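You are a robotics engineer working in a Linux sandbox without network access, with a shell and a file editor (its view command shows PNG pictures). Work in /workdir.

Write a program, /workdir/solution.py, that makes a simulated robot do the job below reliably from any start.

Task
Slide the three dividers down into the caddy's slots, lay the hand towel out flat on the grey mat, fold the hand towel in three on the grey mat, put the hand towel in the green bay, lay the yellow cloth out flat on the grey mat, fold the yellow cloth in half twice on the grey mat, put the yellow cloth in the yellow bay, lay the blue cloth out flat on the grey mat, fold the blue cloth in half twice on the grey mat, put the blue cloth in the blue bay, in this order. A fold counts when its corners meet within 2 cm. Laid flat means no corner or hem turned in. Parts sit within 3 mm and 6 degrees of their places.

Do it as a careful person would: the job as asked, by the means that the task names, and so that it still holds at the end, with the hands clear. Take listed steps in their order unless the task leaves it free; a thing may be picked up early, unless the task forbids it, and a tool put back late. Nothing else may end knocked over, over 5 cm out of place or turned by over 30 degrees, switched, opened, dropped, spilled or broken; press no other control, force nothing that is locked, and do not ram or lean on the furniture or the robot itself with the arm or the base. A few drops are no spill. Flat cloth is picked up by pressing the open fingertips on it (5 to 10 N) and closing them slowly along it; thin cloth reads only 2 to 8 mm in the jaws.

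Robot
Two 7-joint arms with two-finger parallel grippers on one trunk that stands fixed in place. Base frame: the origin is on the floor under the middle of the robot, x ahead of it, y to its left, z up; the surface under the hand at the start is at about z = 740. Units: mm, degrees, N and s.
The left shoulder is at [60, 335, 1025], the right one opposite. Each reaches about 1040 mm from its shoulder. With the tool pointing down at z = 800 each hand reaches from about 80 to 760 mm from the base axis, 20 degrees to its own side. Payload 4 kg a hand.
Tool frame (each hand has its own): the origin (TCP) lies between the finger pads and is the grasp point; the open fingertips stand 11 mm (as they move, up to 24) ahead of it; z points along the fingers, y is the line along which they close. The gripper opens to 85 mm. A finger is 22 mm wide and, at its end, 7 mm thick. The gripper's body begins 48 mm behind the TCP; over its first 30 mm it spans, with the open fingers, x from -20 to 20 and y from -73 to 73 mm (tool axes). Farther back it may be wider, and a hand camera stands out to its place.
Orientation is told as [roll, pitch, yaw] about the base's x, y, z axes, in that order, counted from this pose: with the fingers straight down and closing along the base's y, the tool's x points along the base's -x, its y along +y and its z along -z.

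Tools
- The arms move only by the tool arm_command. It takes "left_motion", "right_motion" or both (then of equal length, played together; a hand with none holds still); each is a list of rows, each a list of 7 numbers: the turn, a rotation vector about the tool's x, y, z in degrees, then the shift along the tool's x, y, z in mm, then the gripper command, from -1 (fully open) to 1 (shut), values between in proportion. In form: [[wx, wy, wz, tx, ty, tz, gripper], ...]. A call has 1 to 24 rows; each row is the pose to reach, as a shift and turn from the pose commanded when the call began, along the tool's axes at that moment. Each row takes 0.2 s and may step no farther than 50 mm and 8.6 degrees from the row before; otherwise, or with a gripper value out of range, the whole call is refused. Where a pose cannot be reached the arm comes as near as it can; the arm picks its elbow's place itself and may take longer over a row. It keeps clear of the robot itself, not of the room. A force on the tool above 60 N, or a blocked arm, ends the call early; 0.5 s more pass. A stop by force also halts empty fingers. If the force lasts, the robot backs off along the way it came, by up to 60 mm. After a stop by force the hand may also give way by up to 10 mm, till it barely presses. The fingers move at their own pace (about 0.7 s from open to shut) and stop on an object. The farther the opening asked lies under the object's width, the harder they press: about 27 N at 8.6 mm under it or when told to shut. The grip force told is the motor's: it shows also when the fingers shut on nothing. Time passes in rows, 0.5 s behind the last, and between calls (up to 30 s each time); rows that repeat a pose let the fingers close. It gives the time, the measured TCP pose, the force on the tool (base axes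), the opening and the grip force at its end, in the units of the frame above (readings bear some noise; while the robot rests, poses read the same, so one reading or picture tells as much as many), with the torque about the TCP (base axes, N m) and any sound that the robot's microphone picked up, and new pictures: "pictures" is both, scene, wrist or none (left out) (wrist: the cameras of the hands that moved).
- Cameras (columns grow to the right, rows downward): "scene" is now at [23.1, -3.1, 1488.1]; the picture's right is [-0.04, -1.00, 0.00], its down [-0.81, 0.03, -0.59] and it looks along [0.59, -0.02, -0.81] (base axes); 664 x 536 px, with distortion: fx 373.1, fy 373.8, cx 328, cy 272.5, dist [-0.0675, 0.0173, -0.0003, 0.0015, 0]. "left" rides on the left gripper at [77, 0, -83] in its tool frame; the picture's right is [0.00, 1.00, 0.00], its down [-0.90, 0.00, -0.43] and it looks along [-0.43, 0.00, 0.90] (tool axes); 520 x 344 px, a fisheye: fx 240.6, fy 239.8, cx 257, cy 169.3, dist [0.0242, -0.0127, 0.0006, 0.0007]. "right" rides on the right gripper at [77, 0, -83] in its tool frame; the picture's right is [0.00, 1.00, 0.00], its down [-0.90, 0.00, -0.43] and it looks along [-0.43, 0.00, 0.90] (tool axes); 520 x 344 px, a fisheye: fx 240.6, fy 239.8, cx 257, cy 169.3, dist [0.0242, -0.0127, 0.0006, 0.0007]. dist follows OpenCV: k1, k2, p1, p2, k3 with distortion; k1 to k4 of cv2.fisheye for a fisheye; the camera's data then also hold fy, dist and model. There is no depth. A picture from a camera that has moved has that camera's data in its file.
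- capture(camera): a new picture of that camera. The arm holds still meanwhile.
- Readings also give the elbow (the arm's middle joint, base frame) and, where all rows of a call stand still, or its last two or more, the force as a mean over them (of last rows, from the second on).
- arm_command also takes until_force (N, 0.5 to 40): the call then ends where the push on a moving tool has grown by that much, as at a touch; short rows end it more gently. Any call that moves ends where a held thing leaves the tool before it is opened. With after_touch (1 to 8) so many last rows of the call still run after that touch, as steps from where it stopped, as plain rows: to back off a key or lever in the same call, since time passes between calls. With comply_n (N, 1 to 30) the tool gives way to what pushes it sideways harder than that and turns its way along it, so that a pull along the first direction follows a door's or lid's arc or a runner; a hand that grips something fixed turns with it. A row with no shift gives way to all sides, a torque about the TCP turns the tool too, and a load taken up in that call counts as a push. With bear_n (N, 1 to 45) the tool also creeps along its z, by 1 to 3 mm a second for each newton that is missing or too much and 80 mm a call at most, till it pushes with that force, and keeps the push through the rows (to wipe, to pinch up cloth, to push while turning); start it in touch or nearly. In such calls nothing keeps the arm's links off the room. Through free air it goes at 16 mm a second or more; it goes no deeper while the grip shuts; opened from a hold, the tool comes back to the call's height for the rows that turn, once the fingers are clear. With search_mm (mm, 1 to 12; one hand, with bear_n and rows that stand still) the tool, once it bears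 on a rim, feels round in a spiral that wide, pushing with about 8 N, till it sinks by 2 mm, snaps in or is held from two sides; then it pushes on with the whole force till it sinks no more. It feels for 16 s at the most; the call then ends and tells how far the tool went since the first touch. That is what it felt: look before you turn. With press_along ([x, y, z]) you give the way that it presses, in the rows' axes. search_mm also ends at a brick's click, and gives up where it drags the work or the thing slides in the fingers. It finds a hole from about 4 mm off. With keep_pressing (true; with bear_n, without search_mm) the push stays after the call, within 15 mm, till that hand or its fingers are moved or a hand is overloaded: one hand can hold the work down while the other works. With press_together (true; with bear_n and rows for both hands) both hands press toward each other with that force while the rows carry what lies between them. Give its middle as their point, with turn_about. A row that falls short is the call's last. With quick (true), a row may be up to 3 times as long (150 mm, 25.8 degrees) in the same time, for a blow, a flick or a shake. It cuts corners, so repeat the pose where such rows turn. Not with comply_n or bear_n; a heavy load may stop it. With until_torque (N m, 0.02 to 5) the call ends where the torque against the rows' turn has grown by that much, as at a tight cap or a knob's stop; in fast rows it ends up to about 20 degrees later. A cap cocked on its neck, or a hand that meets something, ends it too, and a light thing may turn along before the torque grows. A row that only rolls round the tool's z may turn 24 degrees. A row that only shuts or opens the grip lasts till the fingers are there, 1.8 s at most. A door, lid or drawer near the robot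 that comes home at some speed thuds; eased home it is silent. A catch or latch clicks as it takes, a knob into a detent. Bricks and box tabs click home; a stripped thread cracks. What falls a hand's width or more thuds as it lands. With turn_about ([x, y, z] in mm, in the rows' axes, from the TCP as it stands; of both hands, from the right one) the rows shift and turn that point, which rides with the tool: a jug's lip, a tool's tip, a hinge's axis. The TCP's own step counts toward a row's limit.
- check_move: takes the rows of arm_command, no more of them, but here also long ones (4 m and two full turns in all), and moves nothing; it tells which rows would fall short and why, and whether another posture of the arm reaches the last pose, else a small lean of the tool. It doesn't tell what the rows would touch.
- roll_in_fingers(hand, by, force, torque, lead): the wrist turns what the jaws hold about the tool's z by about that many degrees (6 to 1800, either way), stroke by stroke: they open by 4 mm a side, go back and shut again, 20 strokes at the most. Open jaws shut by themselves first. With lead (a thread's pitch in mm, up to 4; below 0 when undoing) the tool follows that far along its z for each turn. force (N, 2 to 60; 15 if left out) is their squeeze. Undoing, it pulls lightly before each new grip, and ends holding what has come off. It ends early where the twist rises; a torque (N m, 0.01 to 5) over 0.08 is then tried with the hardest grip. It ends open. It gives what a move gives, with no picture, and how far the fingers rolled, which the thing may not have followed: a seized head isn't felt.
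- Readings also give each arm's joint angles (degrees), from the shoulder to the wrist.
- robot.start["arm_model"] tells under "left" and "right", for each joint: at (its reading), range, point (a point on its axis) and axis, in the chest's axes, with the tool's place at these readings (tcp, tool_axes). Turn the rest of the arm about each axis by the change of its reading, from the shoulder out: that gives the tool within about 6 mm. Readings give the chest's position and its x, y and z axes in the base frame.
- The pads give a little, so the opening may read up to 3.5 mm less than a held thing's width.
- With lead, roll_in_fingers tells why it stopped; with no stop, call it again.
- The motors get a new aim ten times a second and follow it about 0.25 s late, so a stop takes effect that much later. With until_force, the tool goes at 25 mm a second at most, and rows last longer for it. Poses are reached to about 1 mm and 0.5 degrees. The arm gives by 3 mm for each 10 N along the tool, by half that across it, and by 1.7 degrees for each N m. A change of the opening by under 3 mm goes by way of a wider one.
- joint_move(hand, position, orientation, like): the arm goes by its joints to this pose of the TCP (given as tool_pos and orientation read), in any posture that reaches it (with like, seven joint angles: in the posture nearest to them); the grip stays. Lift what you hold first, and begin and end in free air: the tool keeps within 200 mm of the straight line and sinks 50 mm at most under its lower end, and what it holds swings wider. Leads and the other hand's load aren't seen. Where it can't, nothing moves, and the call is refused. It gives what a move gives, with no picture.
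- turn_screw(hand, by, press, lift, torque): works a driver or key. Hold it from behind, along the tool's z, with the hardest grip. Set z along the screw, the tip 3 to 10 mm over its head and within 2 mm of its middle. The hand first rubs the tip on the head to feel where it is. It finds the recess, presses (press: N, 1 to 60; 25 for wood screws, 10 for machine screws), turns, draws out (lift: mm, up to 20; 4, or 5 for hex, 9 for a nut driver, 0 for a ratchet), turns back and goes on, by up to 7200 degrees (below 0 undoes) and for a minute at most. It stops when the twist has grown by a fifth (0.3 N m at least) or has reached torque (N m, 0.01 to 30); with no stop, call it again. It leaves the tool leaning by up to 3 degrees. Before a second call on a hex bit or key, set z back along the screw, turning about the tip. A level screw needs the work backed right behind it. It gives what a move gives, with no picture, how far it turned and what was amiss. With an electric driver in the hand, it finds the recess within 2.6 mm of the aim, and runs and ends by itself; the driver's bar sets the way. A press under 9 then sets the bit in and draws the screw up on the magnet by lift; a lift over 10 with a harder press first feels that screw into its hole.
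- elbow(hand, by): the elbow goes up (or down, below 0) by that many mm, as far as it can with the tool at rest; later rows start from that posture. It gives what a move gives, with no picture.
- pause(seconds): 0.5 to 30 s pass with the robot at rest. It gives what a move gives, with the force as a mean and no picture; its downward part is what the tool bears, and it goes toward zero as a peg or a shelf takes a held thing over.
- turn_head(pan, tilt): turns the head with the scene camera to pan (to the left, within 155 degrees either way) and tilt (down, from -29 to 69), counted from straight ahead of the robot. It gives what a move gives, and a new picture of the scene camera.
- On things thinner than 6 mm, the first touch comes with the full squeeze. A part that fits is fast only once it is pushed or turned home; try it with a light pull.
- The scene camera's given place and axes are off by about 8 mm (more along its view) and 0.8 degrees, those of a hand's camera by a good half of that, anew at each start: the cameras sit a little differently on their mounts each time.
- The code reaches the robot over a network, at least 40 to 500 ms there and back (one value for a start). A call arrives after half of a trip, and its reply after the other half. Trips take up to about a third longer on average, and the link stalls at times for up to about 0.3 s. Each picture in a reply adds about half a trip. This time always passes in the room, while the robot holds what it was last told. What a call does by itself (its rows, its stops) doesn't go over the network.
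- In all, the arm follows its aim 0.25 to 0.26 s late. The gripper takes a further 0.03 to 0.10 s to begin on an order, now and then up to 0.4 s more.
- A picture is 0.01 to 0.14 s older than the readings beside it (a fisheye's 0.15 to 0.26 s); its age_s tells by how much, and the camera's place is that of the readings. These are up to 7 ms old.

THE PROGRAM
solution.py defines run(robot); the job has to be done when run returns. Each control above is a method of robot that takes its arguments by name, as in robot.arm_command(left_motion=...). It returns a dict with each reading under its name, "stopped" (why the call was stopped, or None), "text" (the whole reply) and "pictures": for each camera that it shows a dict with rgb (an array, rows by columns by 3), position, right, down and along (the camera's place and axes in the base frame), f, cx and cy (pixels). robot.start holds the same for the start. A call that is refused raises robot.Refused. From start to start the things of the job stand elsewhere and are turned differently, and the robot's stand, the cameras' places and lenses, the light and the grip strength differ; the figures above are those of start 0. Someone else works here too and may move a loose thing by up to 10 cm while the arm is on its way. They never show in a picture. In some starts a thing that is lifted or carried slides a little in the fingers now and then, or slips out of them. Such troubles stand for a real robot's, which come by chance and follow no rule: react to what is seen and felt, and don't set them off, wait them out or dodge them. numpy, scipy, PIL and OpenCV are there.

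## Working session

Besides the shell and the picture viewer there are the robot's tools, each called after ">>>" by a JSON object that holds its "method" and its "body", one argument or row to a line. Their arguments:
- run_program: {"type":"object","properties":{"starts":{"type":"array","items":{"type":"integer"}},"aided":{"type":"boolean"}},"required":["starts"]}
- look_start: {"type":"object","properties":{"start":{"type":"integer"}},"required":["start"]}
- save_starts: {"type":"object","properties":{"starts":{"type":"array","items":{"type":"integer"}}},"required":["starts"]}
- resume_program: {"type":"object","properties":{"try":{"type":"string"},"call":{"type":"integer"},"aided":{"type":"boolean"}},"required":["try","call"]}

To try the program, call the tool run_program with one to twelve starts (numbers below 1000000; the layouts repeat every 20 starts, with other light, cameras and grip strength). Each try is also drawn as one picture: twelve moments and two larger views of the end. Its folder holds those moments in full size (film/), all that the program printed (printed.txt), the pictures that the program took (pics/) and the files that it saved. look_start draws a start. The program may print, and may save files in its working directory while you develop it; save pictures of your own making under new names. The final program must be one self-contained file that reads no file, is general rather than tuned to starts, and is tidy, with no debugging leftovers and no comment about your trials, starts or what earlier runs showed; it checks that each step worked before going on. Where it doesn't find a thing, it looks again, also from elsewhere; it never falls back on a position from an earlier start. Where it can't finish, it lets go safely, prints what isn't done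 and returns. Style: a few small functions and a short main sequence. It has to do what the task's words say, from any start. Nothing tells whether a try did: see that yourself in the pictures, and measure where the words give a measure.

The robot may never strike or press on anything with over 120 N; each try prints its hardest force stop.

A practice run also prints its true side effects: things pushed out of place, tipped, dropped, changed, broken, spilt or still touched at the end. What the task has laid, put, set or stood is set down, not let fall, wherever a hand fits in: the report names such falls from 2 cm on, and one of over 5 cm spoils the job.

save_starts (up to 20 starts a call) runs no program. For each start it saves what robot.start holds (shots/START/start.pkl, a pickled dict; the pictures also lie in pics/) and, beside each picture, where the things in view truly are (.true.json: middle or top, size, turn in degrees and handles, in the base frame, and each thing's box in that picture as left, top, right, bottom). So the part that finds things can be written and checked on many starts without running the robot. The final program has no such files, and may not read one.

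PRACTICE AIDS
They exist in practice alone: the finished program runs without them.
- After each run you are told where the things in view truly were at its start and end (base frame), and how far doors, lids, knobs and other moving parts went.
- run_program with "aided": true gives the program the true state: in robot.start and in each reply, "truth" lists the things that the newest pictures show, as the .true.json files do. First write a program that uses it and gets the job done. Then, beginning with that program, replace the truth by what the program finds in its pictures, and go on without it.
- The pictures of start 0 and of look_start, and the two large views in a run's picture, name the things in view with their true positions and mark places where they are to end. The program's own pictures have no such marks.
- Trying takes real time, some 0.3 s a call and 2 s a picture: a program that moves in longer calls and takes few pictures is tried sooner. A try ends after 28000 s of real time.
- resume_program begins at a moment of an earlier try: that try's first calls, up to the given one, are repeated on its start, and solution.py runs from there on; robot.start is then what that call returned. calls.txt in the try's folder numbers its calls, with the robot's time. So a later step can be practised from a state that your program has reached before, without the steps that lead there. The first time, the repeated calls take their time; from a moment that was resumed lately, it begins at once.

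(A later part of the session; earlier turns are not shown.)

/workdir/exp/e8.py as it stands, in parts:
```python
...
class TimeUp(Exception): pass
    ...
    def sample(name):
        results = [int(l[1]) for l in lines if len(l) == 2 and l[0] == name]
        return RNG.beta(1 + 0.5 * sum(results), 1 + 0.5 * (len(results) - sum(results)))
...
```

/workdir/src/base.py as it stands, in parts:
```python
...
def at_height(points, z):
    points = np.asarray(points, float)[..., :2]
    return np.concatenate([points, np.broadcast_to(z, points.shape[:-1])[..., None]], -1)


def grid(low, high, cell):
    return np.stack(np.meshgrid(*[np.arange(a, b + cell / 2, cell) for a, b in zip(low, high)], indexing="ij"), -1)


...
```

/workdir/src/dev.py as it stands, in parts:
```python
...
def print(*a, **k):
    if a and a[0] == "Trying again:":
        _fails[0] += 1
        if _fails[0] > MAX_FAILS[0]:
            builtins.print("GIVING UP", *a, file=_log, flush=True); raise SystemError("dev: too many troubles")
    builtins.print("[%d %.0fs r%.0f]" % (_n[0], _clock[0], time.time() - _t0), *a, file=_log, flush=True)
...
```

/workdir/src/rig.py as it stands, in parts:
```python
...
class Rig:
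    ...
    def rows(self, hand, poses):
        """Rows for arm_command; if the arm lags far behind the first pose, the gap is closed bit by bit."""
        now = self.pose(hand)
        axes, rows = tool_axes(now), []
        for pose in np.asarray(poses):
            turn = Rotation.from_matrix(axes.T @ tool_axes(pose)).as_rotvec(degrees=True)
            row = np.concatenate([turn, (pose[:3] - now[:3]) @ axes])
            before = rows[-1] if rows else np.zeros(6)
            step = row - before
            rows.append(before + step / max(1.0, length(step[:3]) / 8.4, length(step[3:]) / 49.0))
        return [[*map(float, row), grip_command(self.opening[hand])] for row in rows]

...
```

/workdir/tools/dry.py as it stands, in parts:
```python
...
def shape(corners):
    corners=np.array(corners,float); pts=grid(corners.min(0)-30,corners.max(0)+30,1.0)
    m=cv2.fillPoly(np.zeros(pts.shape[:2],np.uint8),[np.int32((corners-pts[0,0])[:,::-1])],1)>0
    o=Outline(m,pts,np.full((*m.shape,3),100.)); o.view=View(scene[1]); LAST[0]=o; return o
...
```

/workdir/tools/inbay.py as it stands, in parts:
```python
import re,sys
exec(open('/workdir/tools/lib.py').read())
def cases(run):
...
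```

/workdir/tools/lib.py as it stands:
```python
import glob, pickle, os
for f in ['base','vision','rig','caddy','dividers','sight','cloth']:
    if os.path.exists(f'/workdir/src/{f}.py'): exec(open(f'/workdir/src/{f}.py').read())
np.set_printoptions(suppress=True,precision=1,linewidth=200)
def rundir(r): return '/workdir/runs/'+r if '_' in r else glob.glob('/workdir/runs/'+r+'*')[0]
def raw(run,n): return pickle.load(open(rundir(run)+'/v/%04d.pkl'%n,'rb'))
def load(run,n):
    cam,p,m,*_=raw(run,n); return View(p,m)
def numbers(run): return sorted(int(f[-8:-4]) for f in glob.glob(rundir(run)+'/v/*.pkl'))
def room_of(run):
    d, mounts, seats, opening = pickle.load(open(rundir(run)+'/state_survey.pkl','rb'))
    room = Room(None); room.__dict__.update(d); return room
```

View /workdir/view/m.png

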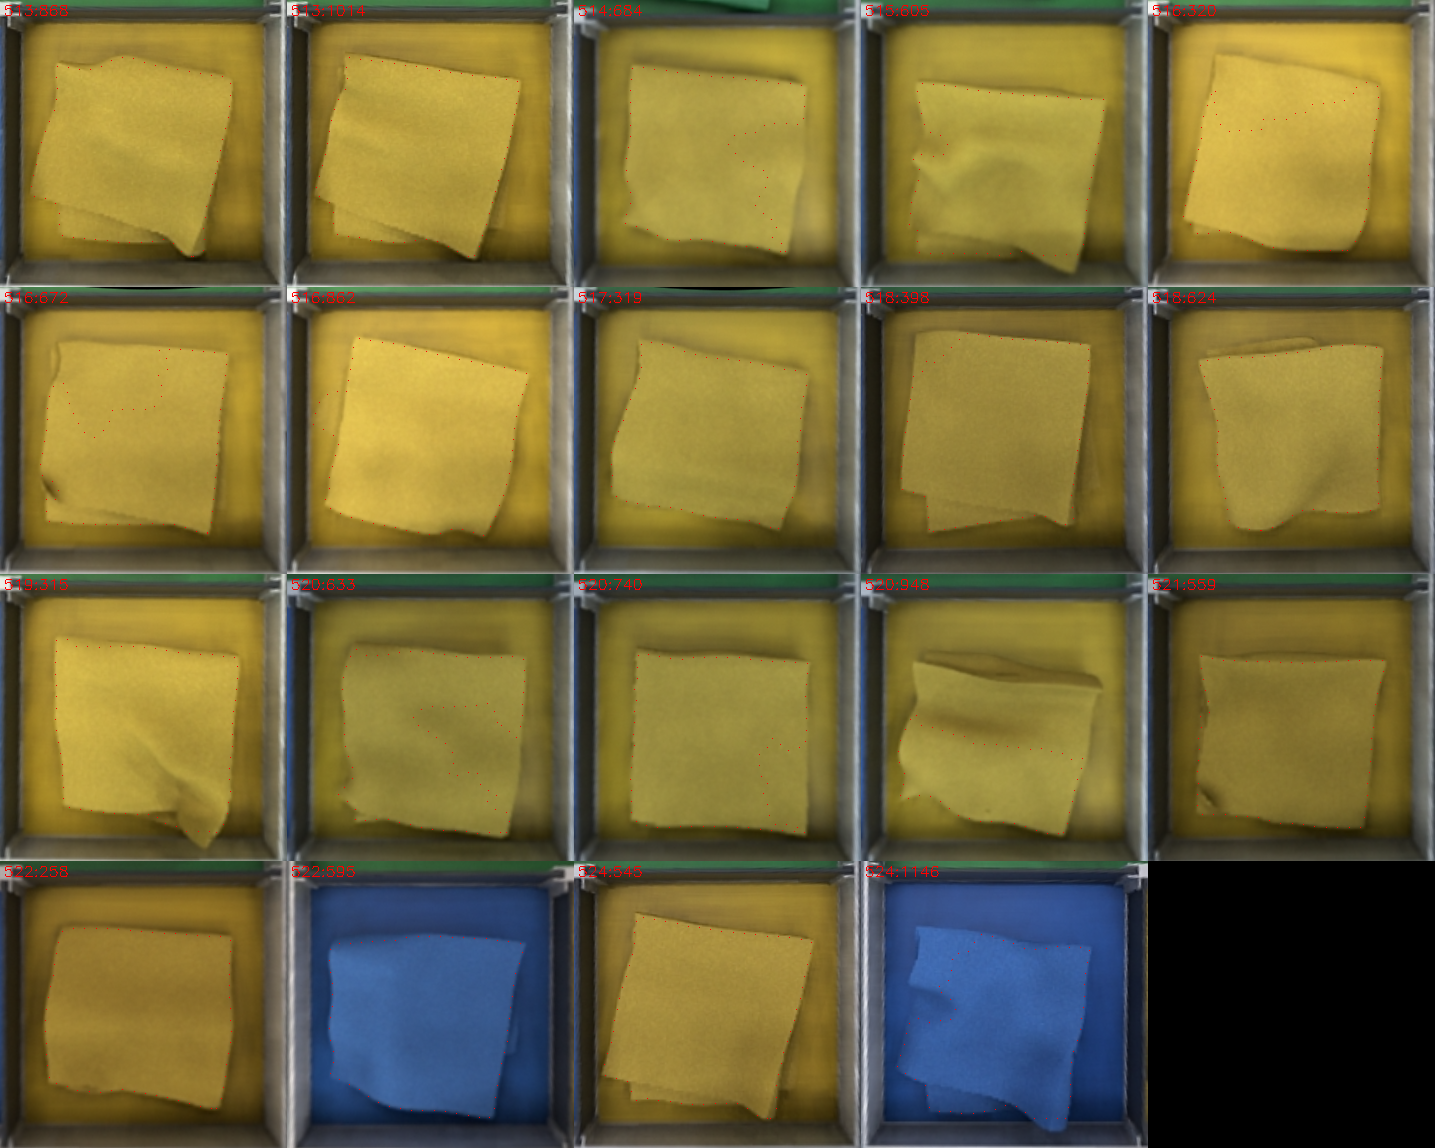

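```bash
cd /workdir; cat /tmp/a2.py; grep -h -B1 -A0 "XXXX" /dev/null; for d in runs/020_start*; do awk -v s=${d##*start} '/SEEN (yellow|blue) after F2/{f=$0} /PINCH SR/{p=$0; if (f!="") {sub(/.*after F2 /,"",f); sub(/share.*seams/,"",f); sub(/ r[0-9]*\] PINCH SR/,"",p); print s, p, f; f=""}}' $d/log.txt; done | cut -c1-230; cat tools/pick.py tools/om.py
```

```text
import re,glob,ast,sys
for run in ('018','019'):
  for d in sorted(glob.glob('/workdir/runs/%s_start*'%run)):
    spy={}
    for l in open(d+'/spy.txt'):
        m=re.findall(r'\(\[.*?\]\)',l)
        if len(m)==2: spy[int(l.split()[0])]=[ast.literal_eval(x) for x in m]
    L=open(d+'/log.txt').read().split('\n'); col=''
    for i,l in enumerate(L):
        m=re.search(r'SEEN (\w+)',l)
        if m: col=m[1]
        m=re.match(r'\[(\d+) .*PINCH (%s.*?) \{'%sys.argv[1],l)
        if m and col!='green' and int(m[1]) in spy:
            n=int(m[1]); h=spy[n]
            nxt=next((x for x in L[i+1:] if 'SEEN' in x or 'STOWED' in x),'')
            print(d[-3:],n,m[2].ljust(26),'|'.join('p%4.0f y%4.0f w%4.1f J7%5.0f'%(x[1][1],x[1][2],x[3],x[5][6]) for x in h),re.sub(r'.*?(\[[^\[]*\] misfit \S+).*?(seams.*)?$',r'\1 \2',nxt)[-52:])
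513 [859 2492s {'left': ([415.0, 208.0, -8.0, -90.0], 4.3), 'right': ([415.0, 122.0, 8.0, 90.0], 6.6)} [128.5 126.7 123.2 129.1] misfit 9.4  0.011 lacks [9, 3, 2, 9]
513 [1005 2918s {'left': ([403.0, 207.0, -8.0, -83.0], 6.1), 'right': ([412.0, 123.0, 8.0, 97.0], 6.0)} [120.5 123.  121.6 125.7] misfit 4.7  0.010 lacks [3, 1, 1, 5]
514 [676 1733s {'left': ([405.0, 230.0, -8.0, -84.0], 6.1), 'right': ([415.0, 147.0, 8.0, 96.0], 4.2)} [121.6 122.8 120.2 124.5] misfit 3.9  0.009 lacks [2, 3, 2, 4]
515 [597 1606s {'left': ([404.0, 208.0, -8.0, -84.0], 6.7), 'right': ([412.0, 119.0, 8.0, 96.0], 4.3)} [124.9 126.3 126.7 122.6] misfit 3.6  0.012 lacks [3, 2, 4, 1]
516 [312 896s {'left': ([407.0, 204.0, -8.0, -86.0], 4.7), 'right': ([413.0, 117.0, 8.0, 94.0], 6.8)} [131.5 125.9 123.7 123.1] misfit 9.6  0.009 lacks [3, 1, 4, 10]
516 [664 1859s {'left': ([403.0, 204.0, -8.0, -84.0], 5.1), 'right': ([412.0, 119.0, 8.0, 96.0], 4.7)} [122.6 127.2 122.5 121.3] misfit 5.0  0.009 lacks [5, 3, 2, 2]
516 [853 2402s {'left': ([408.0, 209.0, -8.0, -86.0], 6.5), 'right': ([415.0, 116.0, 8.0, 94.0], 5.0)} [116.5 124.5 129.6 122.1] misfit 8.3  0.009 lacks [7, 4, 5, 2]
517 [311 863s {'left': ([404.0, 207.0, -8.0, -84.0], 6.4), 'right': ([414.0, 120.0, 8.0, 96.0], 4.5)} [126.9 117.9 124.4 119.1] misfit 5.8  0.011 lacks [4, 2, 3, 6]
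518 [389 1132s {'left': ([411.0, 204.0, -8.0, -87.0], 5.8), 'right': ([415.0, 120.0, 8.0, 93.0], 5.6)} [123.5 122.1 120.8 125.2] misfit 3.9  0.009 lacks [4, 1, 0, 2]
518 [615 1789s {'left': ([405.0, 223.0, -8.0, -87.0], 7.1), 'right': ([410.0, 135.0, 8.0, 93.0], 6.0)} [116.5 121.1 125.4 123.9] misfit 5.6  0.011 lacks [2, 3, 6, 6]
518 [781 2237s {'left': ([411.0, 216.0, -8.0, -84.0], 6.2), 'right': ([419.0, 134.0, 8.0, 96.0], 2.9)} [122.  121.7 119.5 128.4] misfit 8.3  0.009 lacks [2, 3, 0, 8]
519 [306 925s {'left': ([404.0, 207.0, -8.0, -84.0], 14.3), 'right': ([413.0, 120.0, 8.0, 96.0], 6.3)} [125.1 122.7 124.1 123.1] misfit 4.7  0.010 lacks [2, 2, 1, 5]
519 [678 1938s {'left': ([410.0, 218.0, -8.0, -87.0], 3.3), 'right': ([415.0, 131.0, 8.0, 93.0], 3.6)} [122.9 125.4 123.6 126.9] misfit 7.9  0.010 lacks [1, 2, 3, 8]
520 [625 1786s {'left': ([407.0, 232.0, 8.0, 96.0], 13.2), 'right': ([416.0, 146.0, 8.0, 96.0], 4.5)} [122.6 122.1 123.5 124.7] misfit 3.7  0.009 lacks [2, 2, 1, 4]
520 [732 2112s {'left': ([407.0, 244.0, -8.0, -87.0], 6.6), 'right': ([411.0, 161.0, 8.0, 93.0], 4.4)} [126.  123.1 120.  126.6] misfit 6.4  0.011 lacks [4, 1, 4, 6]
520 [940 2719s {'left': ([406.0, 233.0, -8.0, -85.0], 5.4), 'right': ([413.0, 149.0, 8.0, 95.0], 4.0)} [122.1 123.4 122.2 122.6] misfit 2.7  0.008 lacks [3, 1, 2, 0]
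521 [551 1627s {'left': ([416.0, 210.0, -8.0, -86.0], 5.8), 'right': ([423.0, 125.0, 8.0, 94.0], 3.8)} [122.1 121.7 122.4 126.1] misfit 4.4  0.011 lacks [2, 2, 2, 4]
521 [631 1889s {'left': ([415.0, 219.0, -8.0, -85.0], 2.5), 'right': ([422.0, 131.0, 8.0, 95.0], 5.8)} [122.1 126.4 125.7 123.8] misfit 4.8  0.012 lacks [5, 1, 4, 4]
521 [842 2506s {'left': ([401.0, 242.0, -8.0, -84.0], 3.1), 'right': ([411.0, 152.0, 8.0, 96.0], 4.6)} [128.  122.1 127.9 125.7] misfit 5.9  0.011 lacks [3, 2, 3, 6]
522 [250 688s {'left': ([440.0, 212.0, -8.0, -83.0], 5.2), 'right': ([451.0, 126.0, 8.0, 97.0], 4.8)} [122.3 124.1 124.1 121.5] misfit 4.1  0.009 lacks [2, 2, 2, 4]
522 [588 1531s {'left': ([416.0, 206.0, -8.0, -82.0], 15.2), 'right': ([428.0, 120.0, 8.0, 98.0], 6.8)} [125.1 127.8 124.7 119.6] misfit 5.9  0.019 lacks [3, 2, 6, 4]
524 [537 1412s {'left': ([409.0, 216.0, -8.0, -82.0], 6.5), 'right': ([420.0, 132.0, 8.0, 98.0], 4.5)} [127.7 124.5 121.1 125.5] misfit 4.5  0.012 lacks [4, 1, 1, 4]
524 [1139 2942s {'left': ([412.0, 296.0, 8.0, 96.0], 4.2), 'right': ([420.0, 215.0, 8.0, 96.0], 4.7)} [124.2 122.  118.3 129.8] misfit 7.1  0.013 lacks [2, 2, 1, 7]
import sys,re,glob,cv2,numpy as np,os
# pick.py run regex cols scale : o/ tiles at the calls whose log line matches
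run,rx,cols,sc=sys.argv[1],sys.argv[2],int(sys.argv[3]),float(sys.argv[4]); ims=[]
for d in sorted(glob.glob('/workdir/runs/%s_start*'%run)):
    fs=sorted(glob.glob(d+'/o/0*.png')); ns=[int(f[-8:-4]) for f in fs]
    for l in open(d+'/log.txt'):
        m=re.match(r'\[(\d+) ',l)
        if m and re.search(rx,l):
            k=[i for i,n in enumerate(ns) if n>=int(m[1])]
            if k: ims.append(cv2.resize(cv2.resize(cv2.imread(fs[k[0]]),(440,440)),None,fx=sc,fy=sc,interpolation=cv2.INTER_AREA))
ims+=[ims[0]*0]*(-len(ims)%cols)
cv2.imwrite('/workdir/view/m.png',np.vstack([np.hstack(ims[i:i+cols]) for i in range(0,len(ims),cols)]))
import sys, cv2, numpy as np, glob
# usage: om.py run scale starts... -> rows of o/*.png per start
run, sc = sys.argv[1], float(sys.argv[2]); rows=[]
cols=int(1800/(440*sc))
for s in sys.argv[3:]:
    s,_,rng=s.partition(':'); lo,hi=map(int,rng.split('-')) if rng else (0,99999)
    ims=[cv2.resize(cv2.resize(cv2.imread(f),(440,440)),None,fx=sc,fy=sc,interpolation=cv2.INTER_AREA) for f in sorted(glob.glob('/workdir/runs/%s_start%s/o/0*.png'%(run,s))) if lo<=int(f.split('/')[-1][:4])<=hi]
    for i in range(0,len(ims),cols): part=ims[i:i+cols]; rows.append(np.hstack(part+[part[0]*0]*(cols-len(part))))
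cv2.imwrite('/workdir/view/m.png',np.vstack(rows))
```

```bash
cd /workdir; python3 tools/pick.py 020 'SEEN (yellow|blue) after F1 .*misfit (8\.|9\.|1\d\.)' 5 0.6 | tail -20
```

```text
(no output)
```

```bash
cd /workdir; cat > tools/pk.py <<'E'
import sys,re
exec(open('/workdir/tools/lib.py').read())
# pk.py run regex cols half cell : rectified raw views at the calls whose log line matches (SEEN lines)
run,rx,cols,hx,hy,cell=sys.argv[1],sys.argv[2],int(sys.argv[3]),*map(float,sys.argv[4:7]); ims=[]
lim=slice(*map(int,sys.argv[7].split(':'))) if len(sys.argv)>7 else slice(None)
found=[]
for d in sorted(glob.glob('/workdir/runs/%s_start*'%run)):
    for l in open(d+'/log.txt'):
        m=re.match(r'\[(\d+) .*SEEN.* at \[(.*?)\]',l)
        if m and re.search(rx,l): found.append((d.split('/')[-1],int(m[1]),np.array(m[2].split(),float),l))
print(len(found))
for name,n,c,l in found[lim]:
    v=load(name,n); pts=grid(c-(hx,hy),c+(hx,hy),cell)
    im=np.float32(v.sample(v.rgb,at_height(pts,745)))[::-1,::-1]
    g=im.mean(-1,keepdims=True); im=im+1.5*(g-cv2.GaussianBlur(g,(0,0),6)[...,None])
    im=np.ascontiguousarray(np.uint8(np.clip(im*150/np.median(g),0,255)))
    cv2.putText(im,'%s:%d m%s'%(name[-3:],n,re.search(r'misfit (\S+)',l)[1]),(3,14),0,0.5,(255,0,0),1); ims.append(im)
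h,w=np.min([i.shape[:2] for i in ims],0); ims=[i[:h,:w] for i in ims]
ims+=[ims[0]*0]*(-len(ims)%cols)
cv2.imwrite('/workdir/view/m.png',np.vstack([np.hstack(ims[i:i+cols]) for i in range(0,len(ims),cols)])[...,::-1])
E
python3 tools/pk.py 020 'SEEN (yellow|blue) after F1 .*misfit (8\.|9\.|1\d\.)' 7 145 85 0.75; grep -h "after F1" runs/020*/log.txt | wc -l
```

```text
11
45
```

View /workdir/view/m.png

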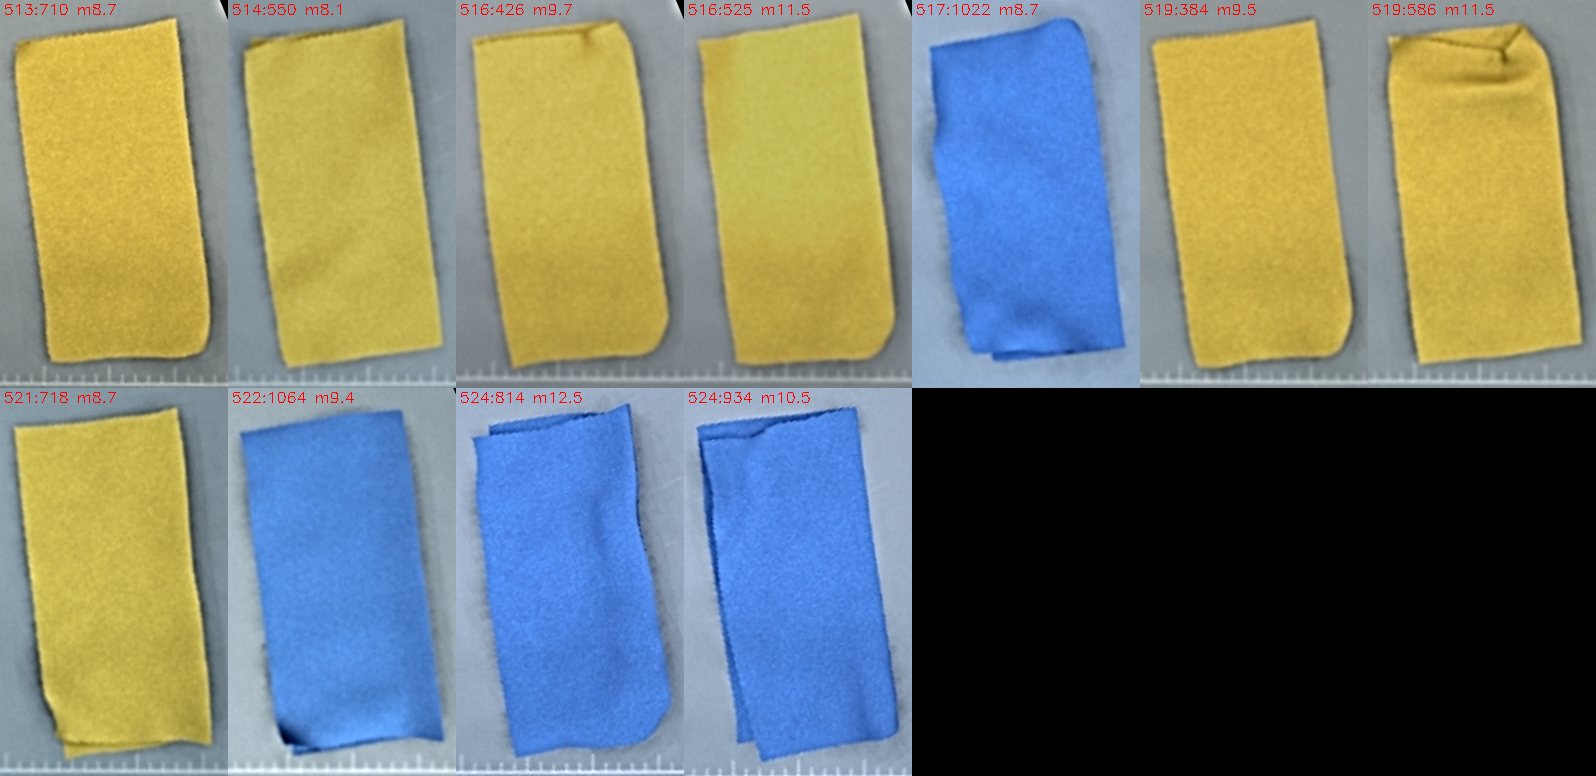

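```bash
cd /workdir; python3 tools/pk.py 020 'SEEN (yellow|blue) after F2' 8 85 85 0.75; grep "after F2" runs/020*/log.txt | sed 's/runs.020_start//; s/.log.txt:\[/ /; s/ [0-9]*s r[0-9]*\] SEEN//; s/share.*seams//' | cut -c1-120
```

```text
33
513 849 yellow after F2 [128.5 126.7 123.2 129.1] misfit 9.4  0.011 lacks [9, 3, 2, 9]
513 995 yellow after F2 [120.5 123.  121.6 125.7] misfit 4.7  0.010 lacks [3, 1, 1, 5]
514 452 yellow after F2 [123.1 117.4 116.  126.3] misfit 11.3  0.012 lacks [4, 11, 3, 5]
514 668 yellow after F2 [121.6 122.8 120.2 124.5] misfit 3.9  0.009 lacks [2, 3, 2, 4]
514 855 yellow after F2 [127.7 123.5 117.9 129.8] misfit 14.2  0.088 lacks [6, 13, 9, 14]
515 589 yellow after F2 [124.9 126.3 126.7 122.6] misfit 3.6  0.012 lacks [3, 2, 4, 1]
515 1104 yellow after F2 [124.  123.3 121.1 133.4] misfit 3.0  0.012 lacks [2, 1, 3, 3]
516 304 yellow after F2 [131.5 125.9 123.7 123.1] misfit 9.6  0.009 lacks [3, 1, 4, 10]
516 656 yellow after F2 [122.6 127.2 122.5 121.3] misfit 5.0  0.009 lacks [5, 3, 2, 2]
516 843 yellow after F2 [116.5 124.5 129.6 122.1] misfit 8.3  0.009 lacks [7, 4, 5, 2]
517 303 yellow after F2 [126.9 117.9 124.4 119.1] misfit 5.8  0.011 lacks [4, 2, 3, 6]
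517 455 blue after F2 [117.1 133.2 125.7 143.5] misfit 25.2  0.026 lacks [8, 5, 13, 25]
517 589 blue after F2 [135.3 124.  124.9 122.4] misfit 16.1  0.057 lacks [9, 4, 8, 16]
517 881 blue after F2 [112.1 139.  137.5 129.9] misfit 22.2  0.033 lacks [18, 7, 11, 22]
518 379 yellow after F2 [123.5 122.1 120.8 125.2] misfit 3.9  0.009 lacks [4, 1, 0, 2]
518 480 yellow after F2 [112.1 127.4 129.5 134.2] misfit 12.0  0.053 lacks [5, 3, 7, 12]
518 605 yellow after F2 [116.5 121.1 125.4 123.9] misfit 5.6  0.011 lacks [2, 3, 6, 6]
518 773 yellow after F2 [122.  121.7 119.5 128.4] misfit 8.3  0.009 lacks [2, 3, 0, 8]
519 296 yellow after F2 [125.1 122.7 124.1 123.1] misfit 4.7  0.010 lacks [2, 2, 1, 5]
519 668 yellow after F2 [122.9 125.4 123.6 126.9] misfit 7.9  0.010 lacks [1, 2, 3, 8]
520 614 yellow after F2 [122.6 122.1 123.5 124.7] misfit 3.7  0.009 lacks [2, 2, 1, 4]
520 724 yellow after F2 [126.  123.1 120.  126.6] misfit 6.4  0.011 lacks [4, 1, 4, 6]
520 932 yellow after F2 [122.1 123.4 122.2 122.6] misfit 2.7  0.008 lacks [3, 1, 2, 0]
521 446 yellow after F2 [127.6 133.9 144.4 123.4] misfit 22.5  0.097 lacks [7, 6, 23, 11]
521 543 yellow after F2 [122.1 121.7 122.4 126.1] misfit 4.4  0.011 lacks [2, 2, 2, 4]
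521 623 yellow after F2 [122.1 126.4 125.7 123.8] misfit 4.8  0.012 lacks [5, 1, 4, 4]
521 834 yellow after F2 [128.  122.1 127.9 125.7] misfit 5.9  0.011 lacks [3, 2, 3, 6]
522 242 yellow after F2 [122.3 124.1 124.1 121.5] misfit 4.1  0.009 lacks [2, 2, 2, 4]
522 580 blue after F2 [125.1 127.8 124.7 119.6] misfit 5.9  0.019 lacks [3, 2, 6, 4]
522 967 blue after F2 [122.8 133.9 135.5 138. ] misfit 11.5  0.028 lacks [7, 6, 7, 11]
524 529 yellow after F2 [127.7 124.5 121.1 125.5] misfit 4.5  0.012 lacks [4, 1, 1, 4]
524 721 blue after F2 [129.2 126.3 122.5 132.2] misfit 13.0  0.014 lacks [9, 4, 3, 13]
524 1128 blue after F2 [124.2 122.  118.3 129.8] misfit 7.1  0.013 lacks [2, 2, 1, 7]
```

View /workdir/view/m.png

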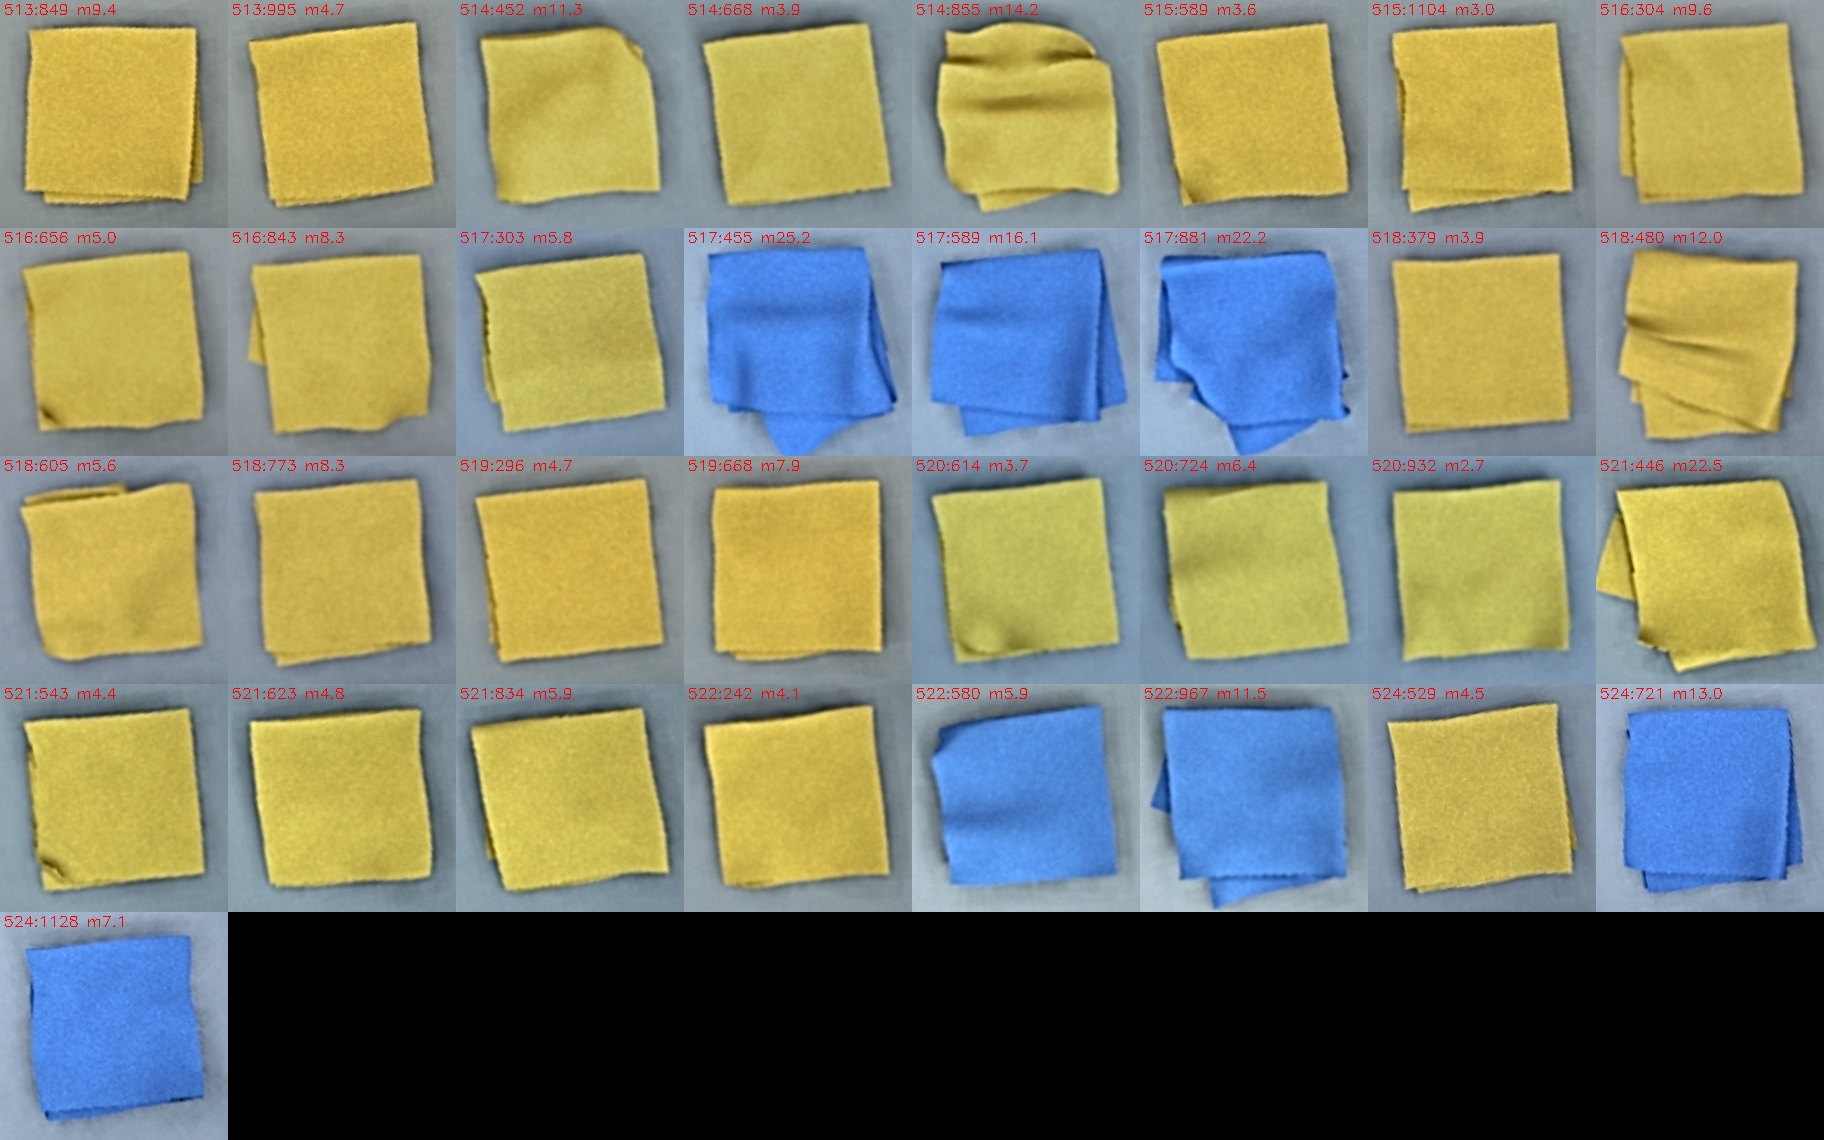

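```bash
cd /workdir; grep -n "SPINES\|steepest" old/src_019/cloth.py old/src_018/cloth.py | cut -c1-220; for s in 518:389 520:732 517:589; do n=${s#*:}; awk -v a=$((n-14)) -v b=$((n+7)) '$1>=a && $1<=b' runs/020_start${s%:*}/spy.txt | sed 's/arm_command//; s/_motion//g' | python3 -c "
import sys,re,ast
for l in sys.stdin:
    m=[ast.literal_eval(x) for x in re.findall(r'\(\[.*?\]\)',l)]
    print(l.split()[0],re.search(r'\{.*?\}',l)[0].replace(\"'\",'').ljust(40),' | '.join('%s %s f%s w%s'%(x[0],x[1],x[2],x[3]) for x in m),l.split(']) ')[-1].strip()[:30])
" | tail -14; echo; done
```

```text
old/src_019/cloth.py:7:SPINES = {"green": (52, 9), "yellow": (42, 7), "blue": (42, 7)}     # a folded cloth's hem in a pinch, and its thickness
old/src_019/cloth.py:108:def scooping(pose, side, jaw, gap, steepest):
old/src_019/cloth.py:113:    tilted = pose + [0, 0, 0, side * np.clip(abs(pose[3]) * (jaw / max(gap, 1) - 1), 0, max(steepest - abs(pose[3]), 0)), 0, 0]
old/src_019/cloth.py:132:def pinch(room, aims, jaw, force=10, steepest=0):
old/src_019/cloth.py:135:        return scooping(rig.pose(hand), np.sign(aims[hand][3]), rig.opening[hand], gap, steepest)
old/src_019/cloth.py:417:    bay, (spine, way), (hem, thickness) = placed(room.caddy, BAYS[colour][0]), turn_to_bay(room, colour), SPINES[colour]
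old/src_019/cloth.py:426:    pinch(room, aims, hem + 8, steepest=21)
old/src_018/cloth.py:106:def scooping(pose, side, jaw, gap, steepest):
old/src_018/cloth.py:111:    tilted = pose + [0, 0, 0, side * np.clip(abs(pose[3]) * (jaw / max(gap, 1) - 1), 0, max(steepest - abs(pose[3]), 0)), 0, 0]
old/src_018/cloth.py:116:def pinch(room, aims, jaw, force=10, steepest=0):
old/src_018/cloth.py:119:        return scooping(rig.pose(hand), np.sign(aims[hand][3]), rig.opening[hand], gap, steepest)
old/src_018/cloth.py:176:def shift(room, pinches, route, speed, orders=None, force=10, steepest=0, **release):
old/src_018/cloth.py:181:    pinch(room, aims, pinches[0].jaw, force, steepest)
383 {hand: left, position: [330.0, 560.0, 1020.0], orientation: [0.0, 0.0, 130.0], like: [-49.80557109226519, 35.0, -12.0, 85.0, 5.0, 60.0, 84.80557109226518]} [330.4, 559.8, 1020.5] [-0.1, 0.0, 129.9] f[0.1, -0.5, 0.0] w85.0 None
384 {left: 22, right: 22}                    [438.6, 211.3, 827.9] [-7.8, -13.8, -86.6] f[-0.4, 0.0, 0.5] w52.0 | [445.6, 118.2, 829.1] [7.3, -10.7, 93.1] f[0.3, -0.8, 0.1] w52.2 None
385 {left: 2, right: 2}                      [439.5, 211.1, 787.8] [-7.9, -13.8, -86.7] f[-0.3, -0.1, 0.4] w52.0 | [444.9, 117.3, 789.0] [7.7, -11.0, 93.0] f[0.2, 0.3, 0.9] w52.2 None
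386 {left: 6, right: 6, until_force: 5}      [439.9, 210.1, 766.2] [-7.6, -13.8, -86.8] f[-0.7, 0.3, 1.4] w52.0 | [444.9, 117.6, 766.1] [7.6, -10.9, 93.6] f[0.4, -0.2, 0.2] w52.2 stopped in row 6 (left hand): 
387 {left: 4, right: 4, bear_n: 10}          [442.2, 209.8, 764.5] [-6.8, -13.7, -86.8] f[2.7, 1.3, 10.0] w53.5 | [446.4, 117.9, 764.9] [6.9, -10.9, 93.5] f[1.7, -1.6, 8.1] w53.1 None
388 {left: 12, right: 12, bear_n: 10}        [423.4, 209.6, 767.3] [-21.1, -14.2, -87.0] f[4.1, -0.2, 8.1] w6.3 | [428.4, 117.7, 766.8] [21.1, -10.9, 93.5] f[4.6, 1.2, 9.5] w5.6 None
389 {left: 3, right: 3}                      [419.5, 209.2, 776.4] [-21.7, -14.1, -86.9] f[-0.3, -0.6, 0.2] w5.8 | [422.7, 116.0, 774.3] [22.0, -11.0, 93.4] f[-0.5, 1.5, -0.6] w5.6 None
390 {left: 14, right: 14}                    [364.9, 46.5, 919.7] [-16.5, -12.5, -89.3] f[-0.4, -0.5, 0.1] w5.8 | [367.6, -45.6, 920.6] [16.5, -12.9, 90.8] f[0.0, 1.0, -0.9] w5.3 None
391 {left: 13, right: 13}                    [327.4, -206.1, 919.7] [-27.2, -13.7, -92.7] f[-0.8, -1.9, 0.9] w5.8 | [323.8, -300.3, 920.3] [27.3, -13.3, 87.3] f[0.7, 0.7, -0.2] w5.3 None
392 {left: 19, right: 19, until_force: 10}   [348.0, -207.1, 841.3] [-27.6, -13.7, -93.1] f[0.0, 0.2, 0.3] w5.8 | [343.0, -300.3, 841.2] [27.3, -13.8, 87.3] f[0.2, 0.4, 0.0] w5.3 None
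393 {left: 19, right: 19, until_force: 10}   [407.8, -210.0, 784.6] [-27.1, -13.8, -92.6] f[-0.7, -0.6, 2.9] w5.8 | [403.2, -303.4, 782.9] [27.3, -13.6, 87.0] f[0.1, 0.9, 0.6] w5.3 None
394 {left: 2, right: 2}                      [407.7, -210.0, 782.8] [-27.1, -13.3, -92.6] f[0.0, -0.2, 0.2] w34.0 | [403.3, -303.3, 781.9] [27.3, -13.6, 87.0] f[0.4, -0.3, 0.2] w34.3 None
395 {left: 5, right: 5}                      [432.5, -210.3, 872.0] [-27.1, -13.2, -92.6] f[0.2, 0.6, 0.0] w34.0 | [428.2, -304.3, 872.5] [27.2, -13.5, 87.0] f[0.9, 0.1, 0.1] w34.3 None
396 {left: 22, right: 22}                    [331.6, 561.3, 1017.2] [0.3, 0.3, 129.9] f[-0.3, 0.6, -0.2] w85.4 | [330.5, -256.0, 918.8] [0.2, -0.2, -179.7] f[-0.7, 0.7, 0.3] w85.0 None

725 {left: 23, right: 23}                    [328.6, 562.5, 1018.1] [0.2, 0.4, 130.2] f[0.0, 0.2, -0.3] w84.6 | [334.1, -253.1, 917.6] [0.0, 0.2, 179.8] f[0.1, -0.6, -0.3] w85.1 None
727 {left: 22, right: 22}                    [436.0, 253.1, 824.4] [-7.6, -19.0, -86.7] f[-0.3, -0.4, 0.2] w52.0 | [439.8, 160.4, 826.1] [8.1, -5.1, 93.6] f[0.0, -0.1, 0.0] w52.4 None
728 {left: 2, right: 2}                      [434.5, 253.4, 789.2] [-7.7, -19.6, -86.7] f[-0.8, -0.4, -0.6] w52.0 | [442.2, 162.2, 790.9] [7.4, -5.3, 93.2] f[0.0, 0.2, 1.5] w52.4 None
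729 {left: 6, right: 6, until_force: 5}      [435.2, 252.8, 766.7] [-7.6, -19.6, -86.7] f[-1.4, -0.3, 0.7] w52.0 | [440.1, 160.0, 765.4] [7.9, -5.2, 93.1] f[-0.4, -0.2, 0.5] w52.4 stopped in row 6 (left hand): 
730 {left: 4, right: 4, bear_n: 10}          [438.3, 252.0, 764.9] [-6.9, -19.1, -86.7] f[2.5, 0.2, 9.0] w53.4 | [443.9, 160.5, 763.0] [7.0, -5.3, 93.0] f[2.0, -1.7, 7.6] w53.6 None
731 {left: 12, right: 12, bear_n: 10}        [418.0, 253.1, 767.9] [-21.3, -19.4, -86.5] f[2.7, 0.2, 9.3] w6.8 | [425.5, 160.6, 766.4] [21.1, -5.7, 93.2] f[5.8, -0.1, 10.6] w6.0 None
732 {left: 3, right: 3}                      [415.7, 252.4, 776.1] [-21.7, -19.4, -86.4] f[0.4, -0.5, 0.4] w6.6 | [419.0, 159.7, 772.5] [21.9, -5.4, 93.2] f[-0.1, -0.2, 0.9] w4.4 None
733 {left: 15, right: 15}                    [361.4, 66.2, 922.7] [-17.1, -12.7, -89.7] f[0.6, -0.3, 0.3] w6.6 | [363.6, -25.6, 921.0] [16.7, -12.7, 90.6] f[-0.3, -0.5, -0.4] w3.8 None
734 {left: 14, right: 14}                    [330.8, -203.8, 920.7] [-27.0, -13.9, -93.7] f[0.1, -0.1, -0.4] w6.6 | [323.1, -297.2, 921.9] [27.5, -13.6, 86.1] f[1.2, 0.1, 0.2] w3.8 None
735 {left: 19, right: 19, until_force: 10}   [349.9, -204.9, 842.8] [-27.4, -13.6, -93.6] f[-0.3, 0.3, 0.3] w6.6 | [343.8, -297.0, 842.7] [27.2, -13.9, 86.3] f[0.2, -0.6, -1.2] w3.8 None
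736 {left: 19, right: 19, until_force: 10}   [408.9, -209.7, 783.0] [-27.4, -13.6, -93.6] f[0.0, -0.4, 0.0] w6.6 | [404.2, -301.8, 783.2] [27.2, -13.9, 86.3] f[-0.3, 0.4, -0.1] w3.8 None
737 {left: 2, right: 2}                      [408.8, -209.9, 783.2] [-27.4, -13.6, -94.1] f[0.4, 0.0, -0.2] w34.8 | [404.2, -301.8, 783.3] [27.2, -13.9, 86.3] f[-0.4, -0.1, -0.3] w33.8 None
738 {left: 5, right: 5}                      [433.1, -210.4, 873.0] [-27.3, -13.6, -94.1] f[-0.2, -0.6, -0.3] w34.8 | [427.7, -303.5, 873.8] [27.1, -13.9, 86.3] f[0.4, 0.5, 0.1] w33.8 None
739 {left: 21, right: 21}                    [328.1, 561.2, 1016.0] [0.2, 0.4, 130.1] f[0.7, 0.4, -1.0] w85.2 | [332.2, -252.3, 917.4] [0.0, -0.1, 179.2] f[-0.9, 0.4, -0.7] w85.2 None

582 {left: 15, right: 15, bear_n: 16}        [428.7, 214.6, 767.7] [1.0, -12.3, -83.4] f[0.8, -2.1, 16.4] w7.2 | [438.3, 130.8, 767.1] [-0.9, -12.4, 96.3] f[0.0, 2.8, 17.9] w6.5 None
583 {left: 3, right: 3}                      [426.2, 213.2, 772.3] [0.2, -12.5, -83.5] f[0.5, -4.6, -0.7] w5.3 | [435.3, 129.2, 768.3] [0.1, -12.2, 96.2] f[-0.2, 4.6, 0.4] w4.5 None
584 {left: 24, right: 24}                    [437.7, 212.9, 778.8] [-29.3, -13.7, -82.7] f[1.4, -11.7, 0.2] w5.3 | [447.6, 127.2, 777.8] [28.9, -14.1, 96.9] f[-1.3, 12.9, -0.4] w4.5 None
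585 {left: 2, right: 2}                      [437.5, 213.3, 778.6] [-29.3, -13.8, -82.7] f[0.0, 0.2, -0.5] w30.2 | [447.2, 127.3, 778.0] [28.8, -14.2, 96.9] f[-0.6, -0.3, 0.3] w30.2 None
586 {left: 5, right: 5}                      [462.7, 221.9, 867.2] [-29.2, -13.0, -82.7] f[-0.9, -0.1, 0.3] w30.2 | [475.1, 124.4, 866.0] [29.1, -13.0, 96.8] f[0.3, 0.1, -0.7] w30.2 None
587 {left: 18, right: 18}                    [448.0, 258.8, 875.5] [-29.2, -13.0, -83.1] f[0.5, -0.1, 0.3] w85.3 | [420.0, -56.5, 919.3] [13.9, -6.2, -139.6] f[-0.3, -0.2, 0.4] w85.2 None
588 {left: 17, right: 17}                    [340.2, 146.4, 966.6] [-0.2, 10.1, -164.8] f[0.9, -0.7, -0.5] w85.3 | [369.8, -215.3, 963.3] [0.1, 0.1, -30.1] f[0.8, -0.1, -0.3] w85.2 None
590 {left: 5, right: 5}                      [440.3, 135.4, 825.6] [-3.8, -0.3, -169.2] f[-0.6, -0.1, 0.8] w58.4 | [369.8, -214.1, 965.7] [0.1, 0.1, -30.2] f[0.2, -0.3, 0.2] w58.2 None
591 {left: 2}                                [441.4, 134.5, 790.7] [-4.1, -0.1, -169.6] f[0.0, -0.7, -0.4] w58.4 None
592 {left: 6, until_force: 5}                [442.2, 133.4, 762.4] [-4.1, 0.0, -169.1] f[0.1, -0.6, 0.4] w58.4 None
593 {left: 4, bear_n: 10}                    [442.4, 133.0, 761.0] [-3.9, 0.1, -169.2] f[-1.1, -0.8, 11.1] w59.4 None
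594 {left: 13, bear_n: 10}                   [438.6, 159.1, 767.4] [-3.7, 0.3, -169.5] f[-0.2, -2.7, 10.3] w15.1 None
595 {left: 3}                                [436.4, 162.7, 775.9] [-3.9, 0.1, -169.4] f[-0.7, -0.8, -1.5] w14.2 None
596 {left: 15}                               [404.9, 37.0, 1091.6] [9.2, 0.0, -179.7] f[-0.3, 0.6, 0.1] w13.9 None
```

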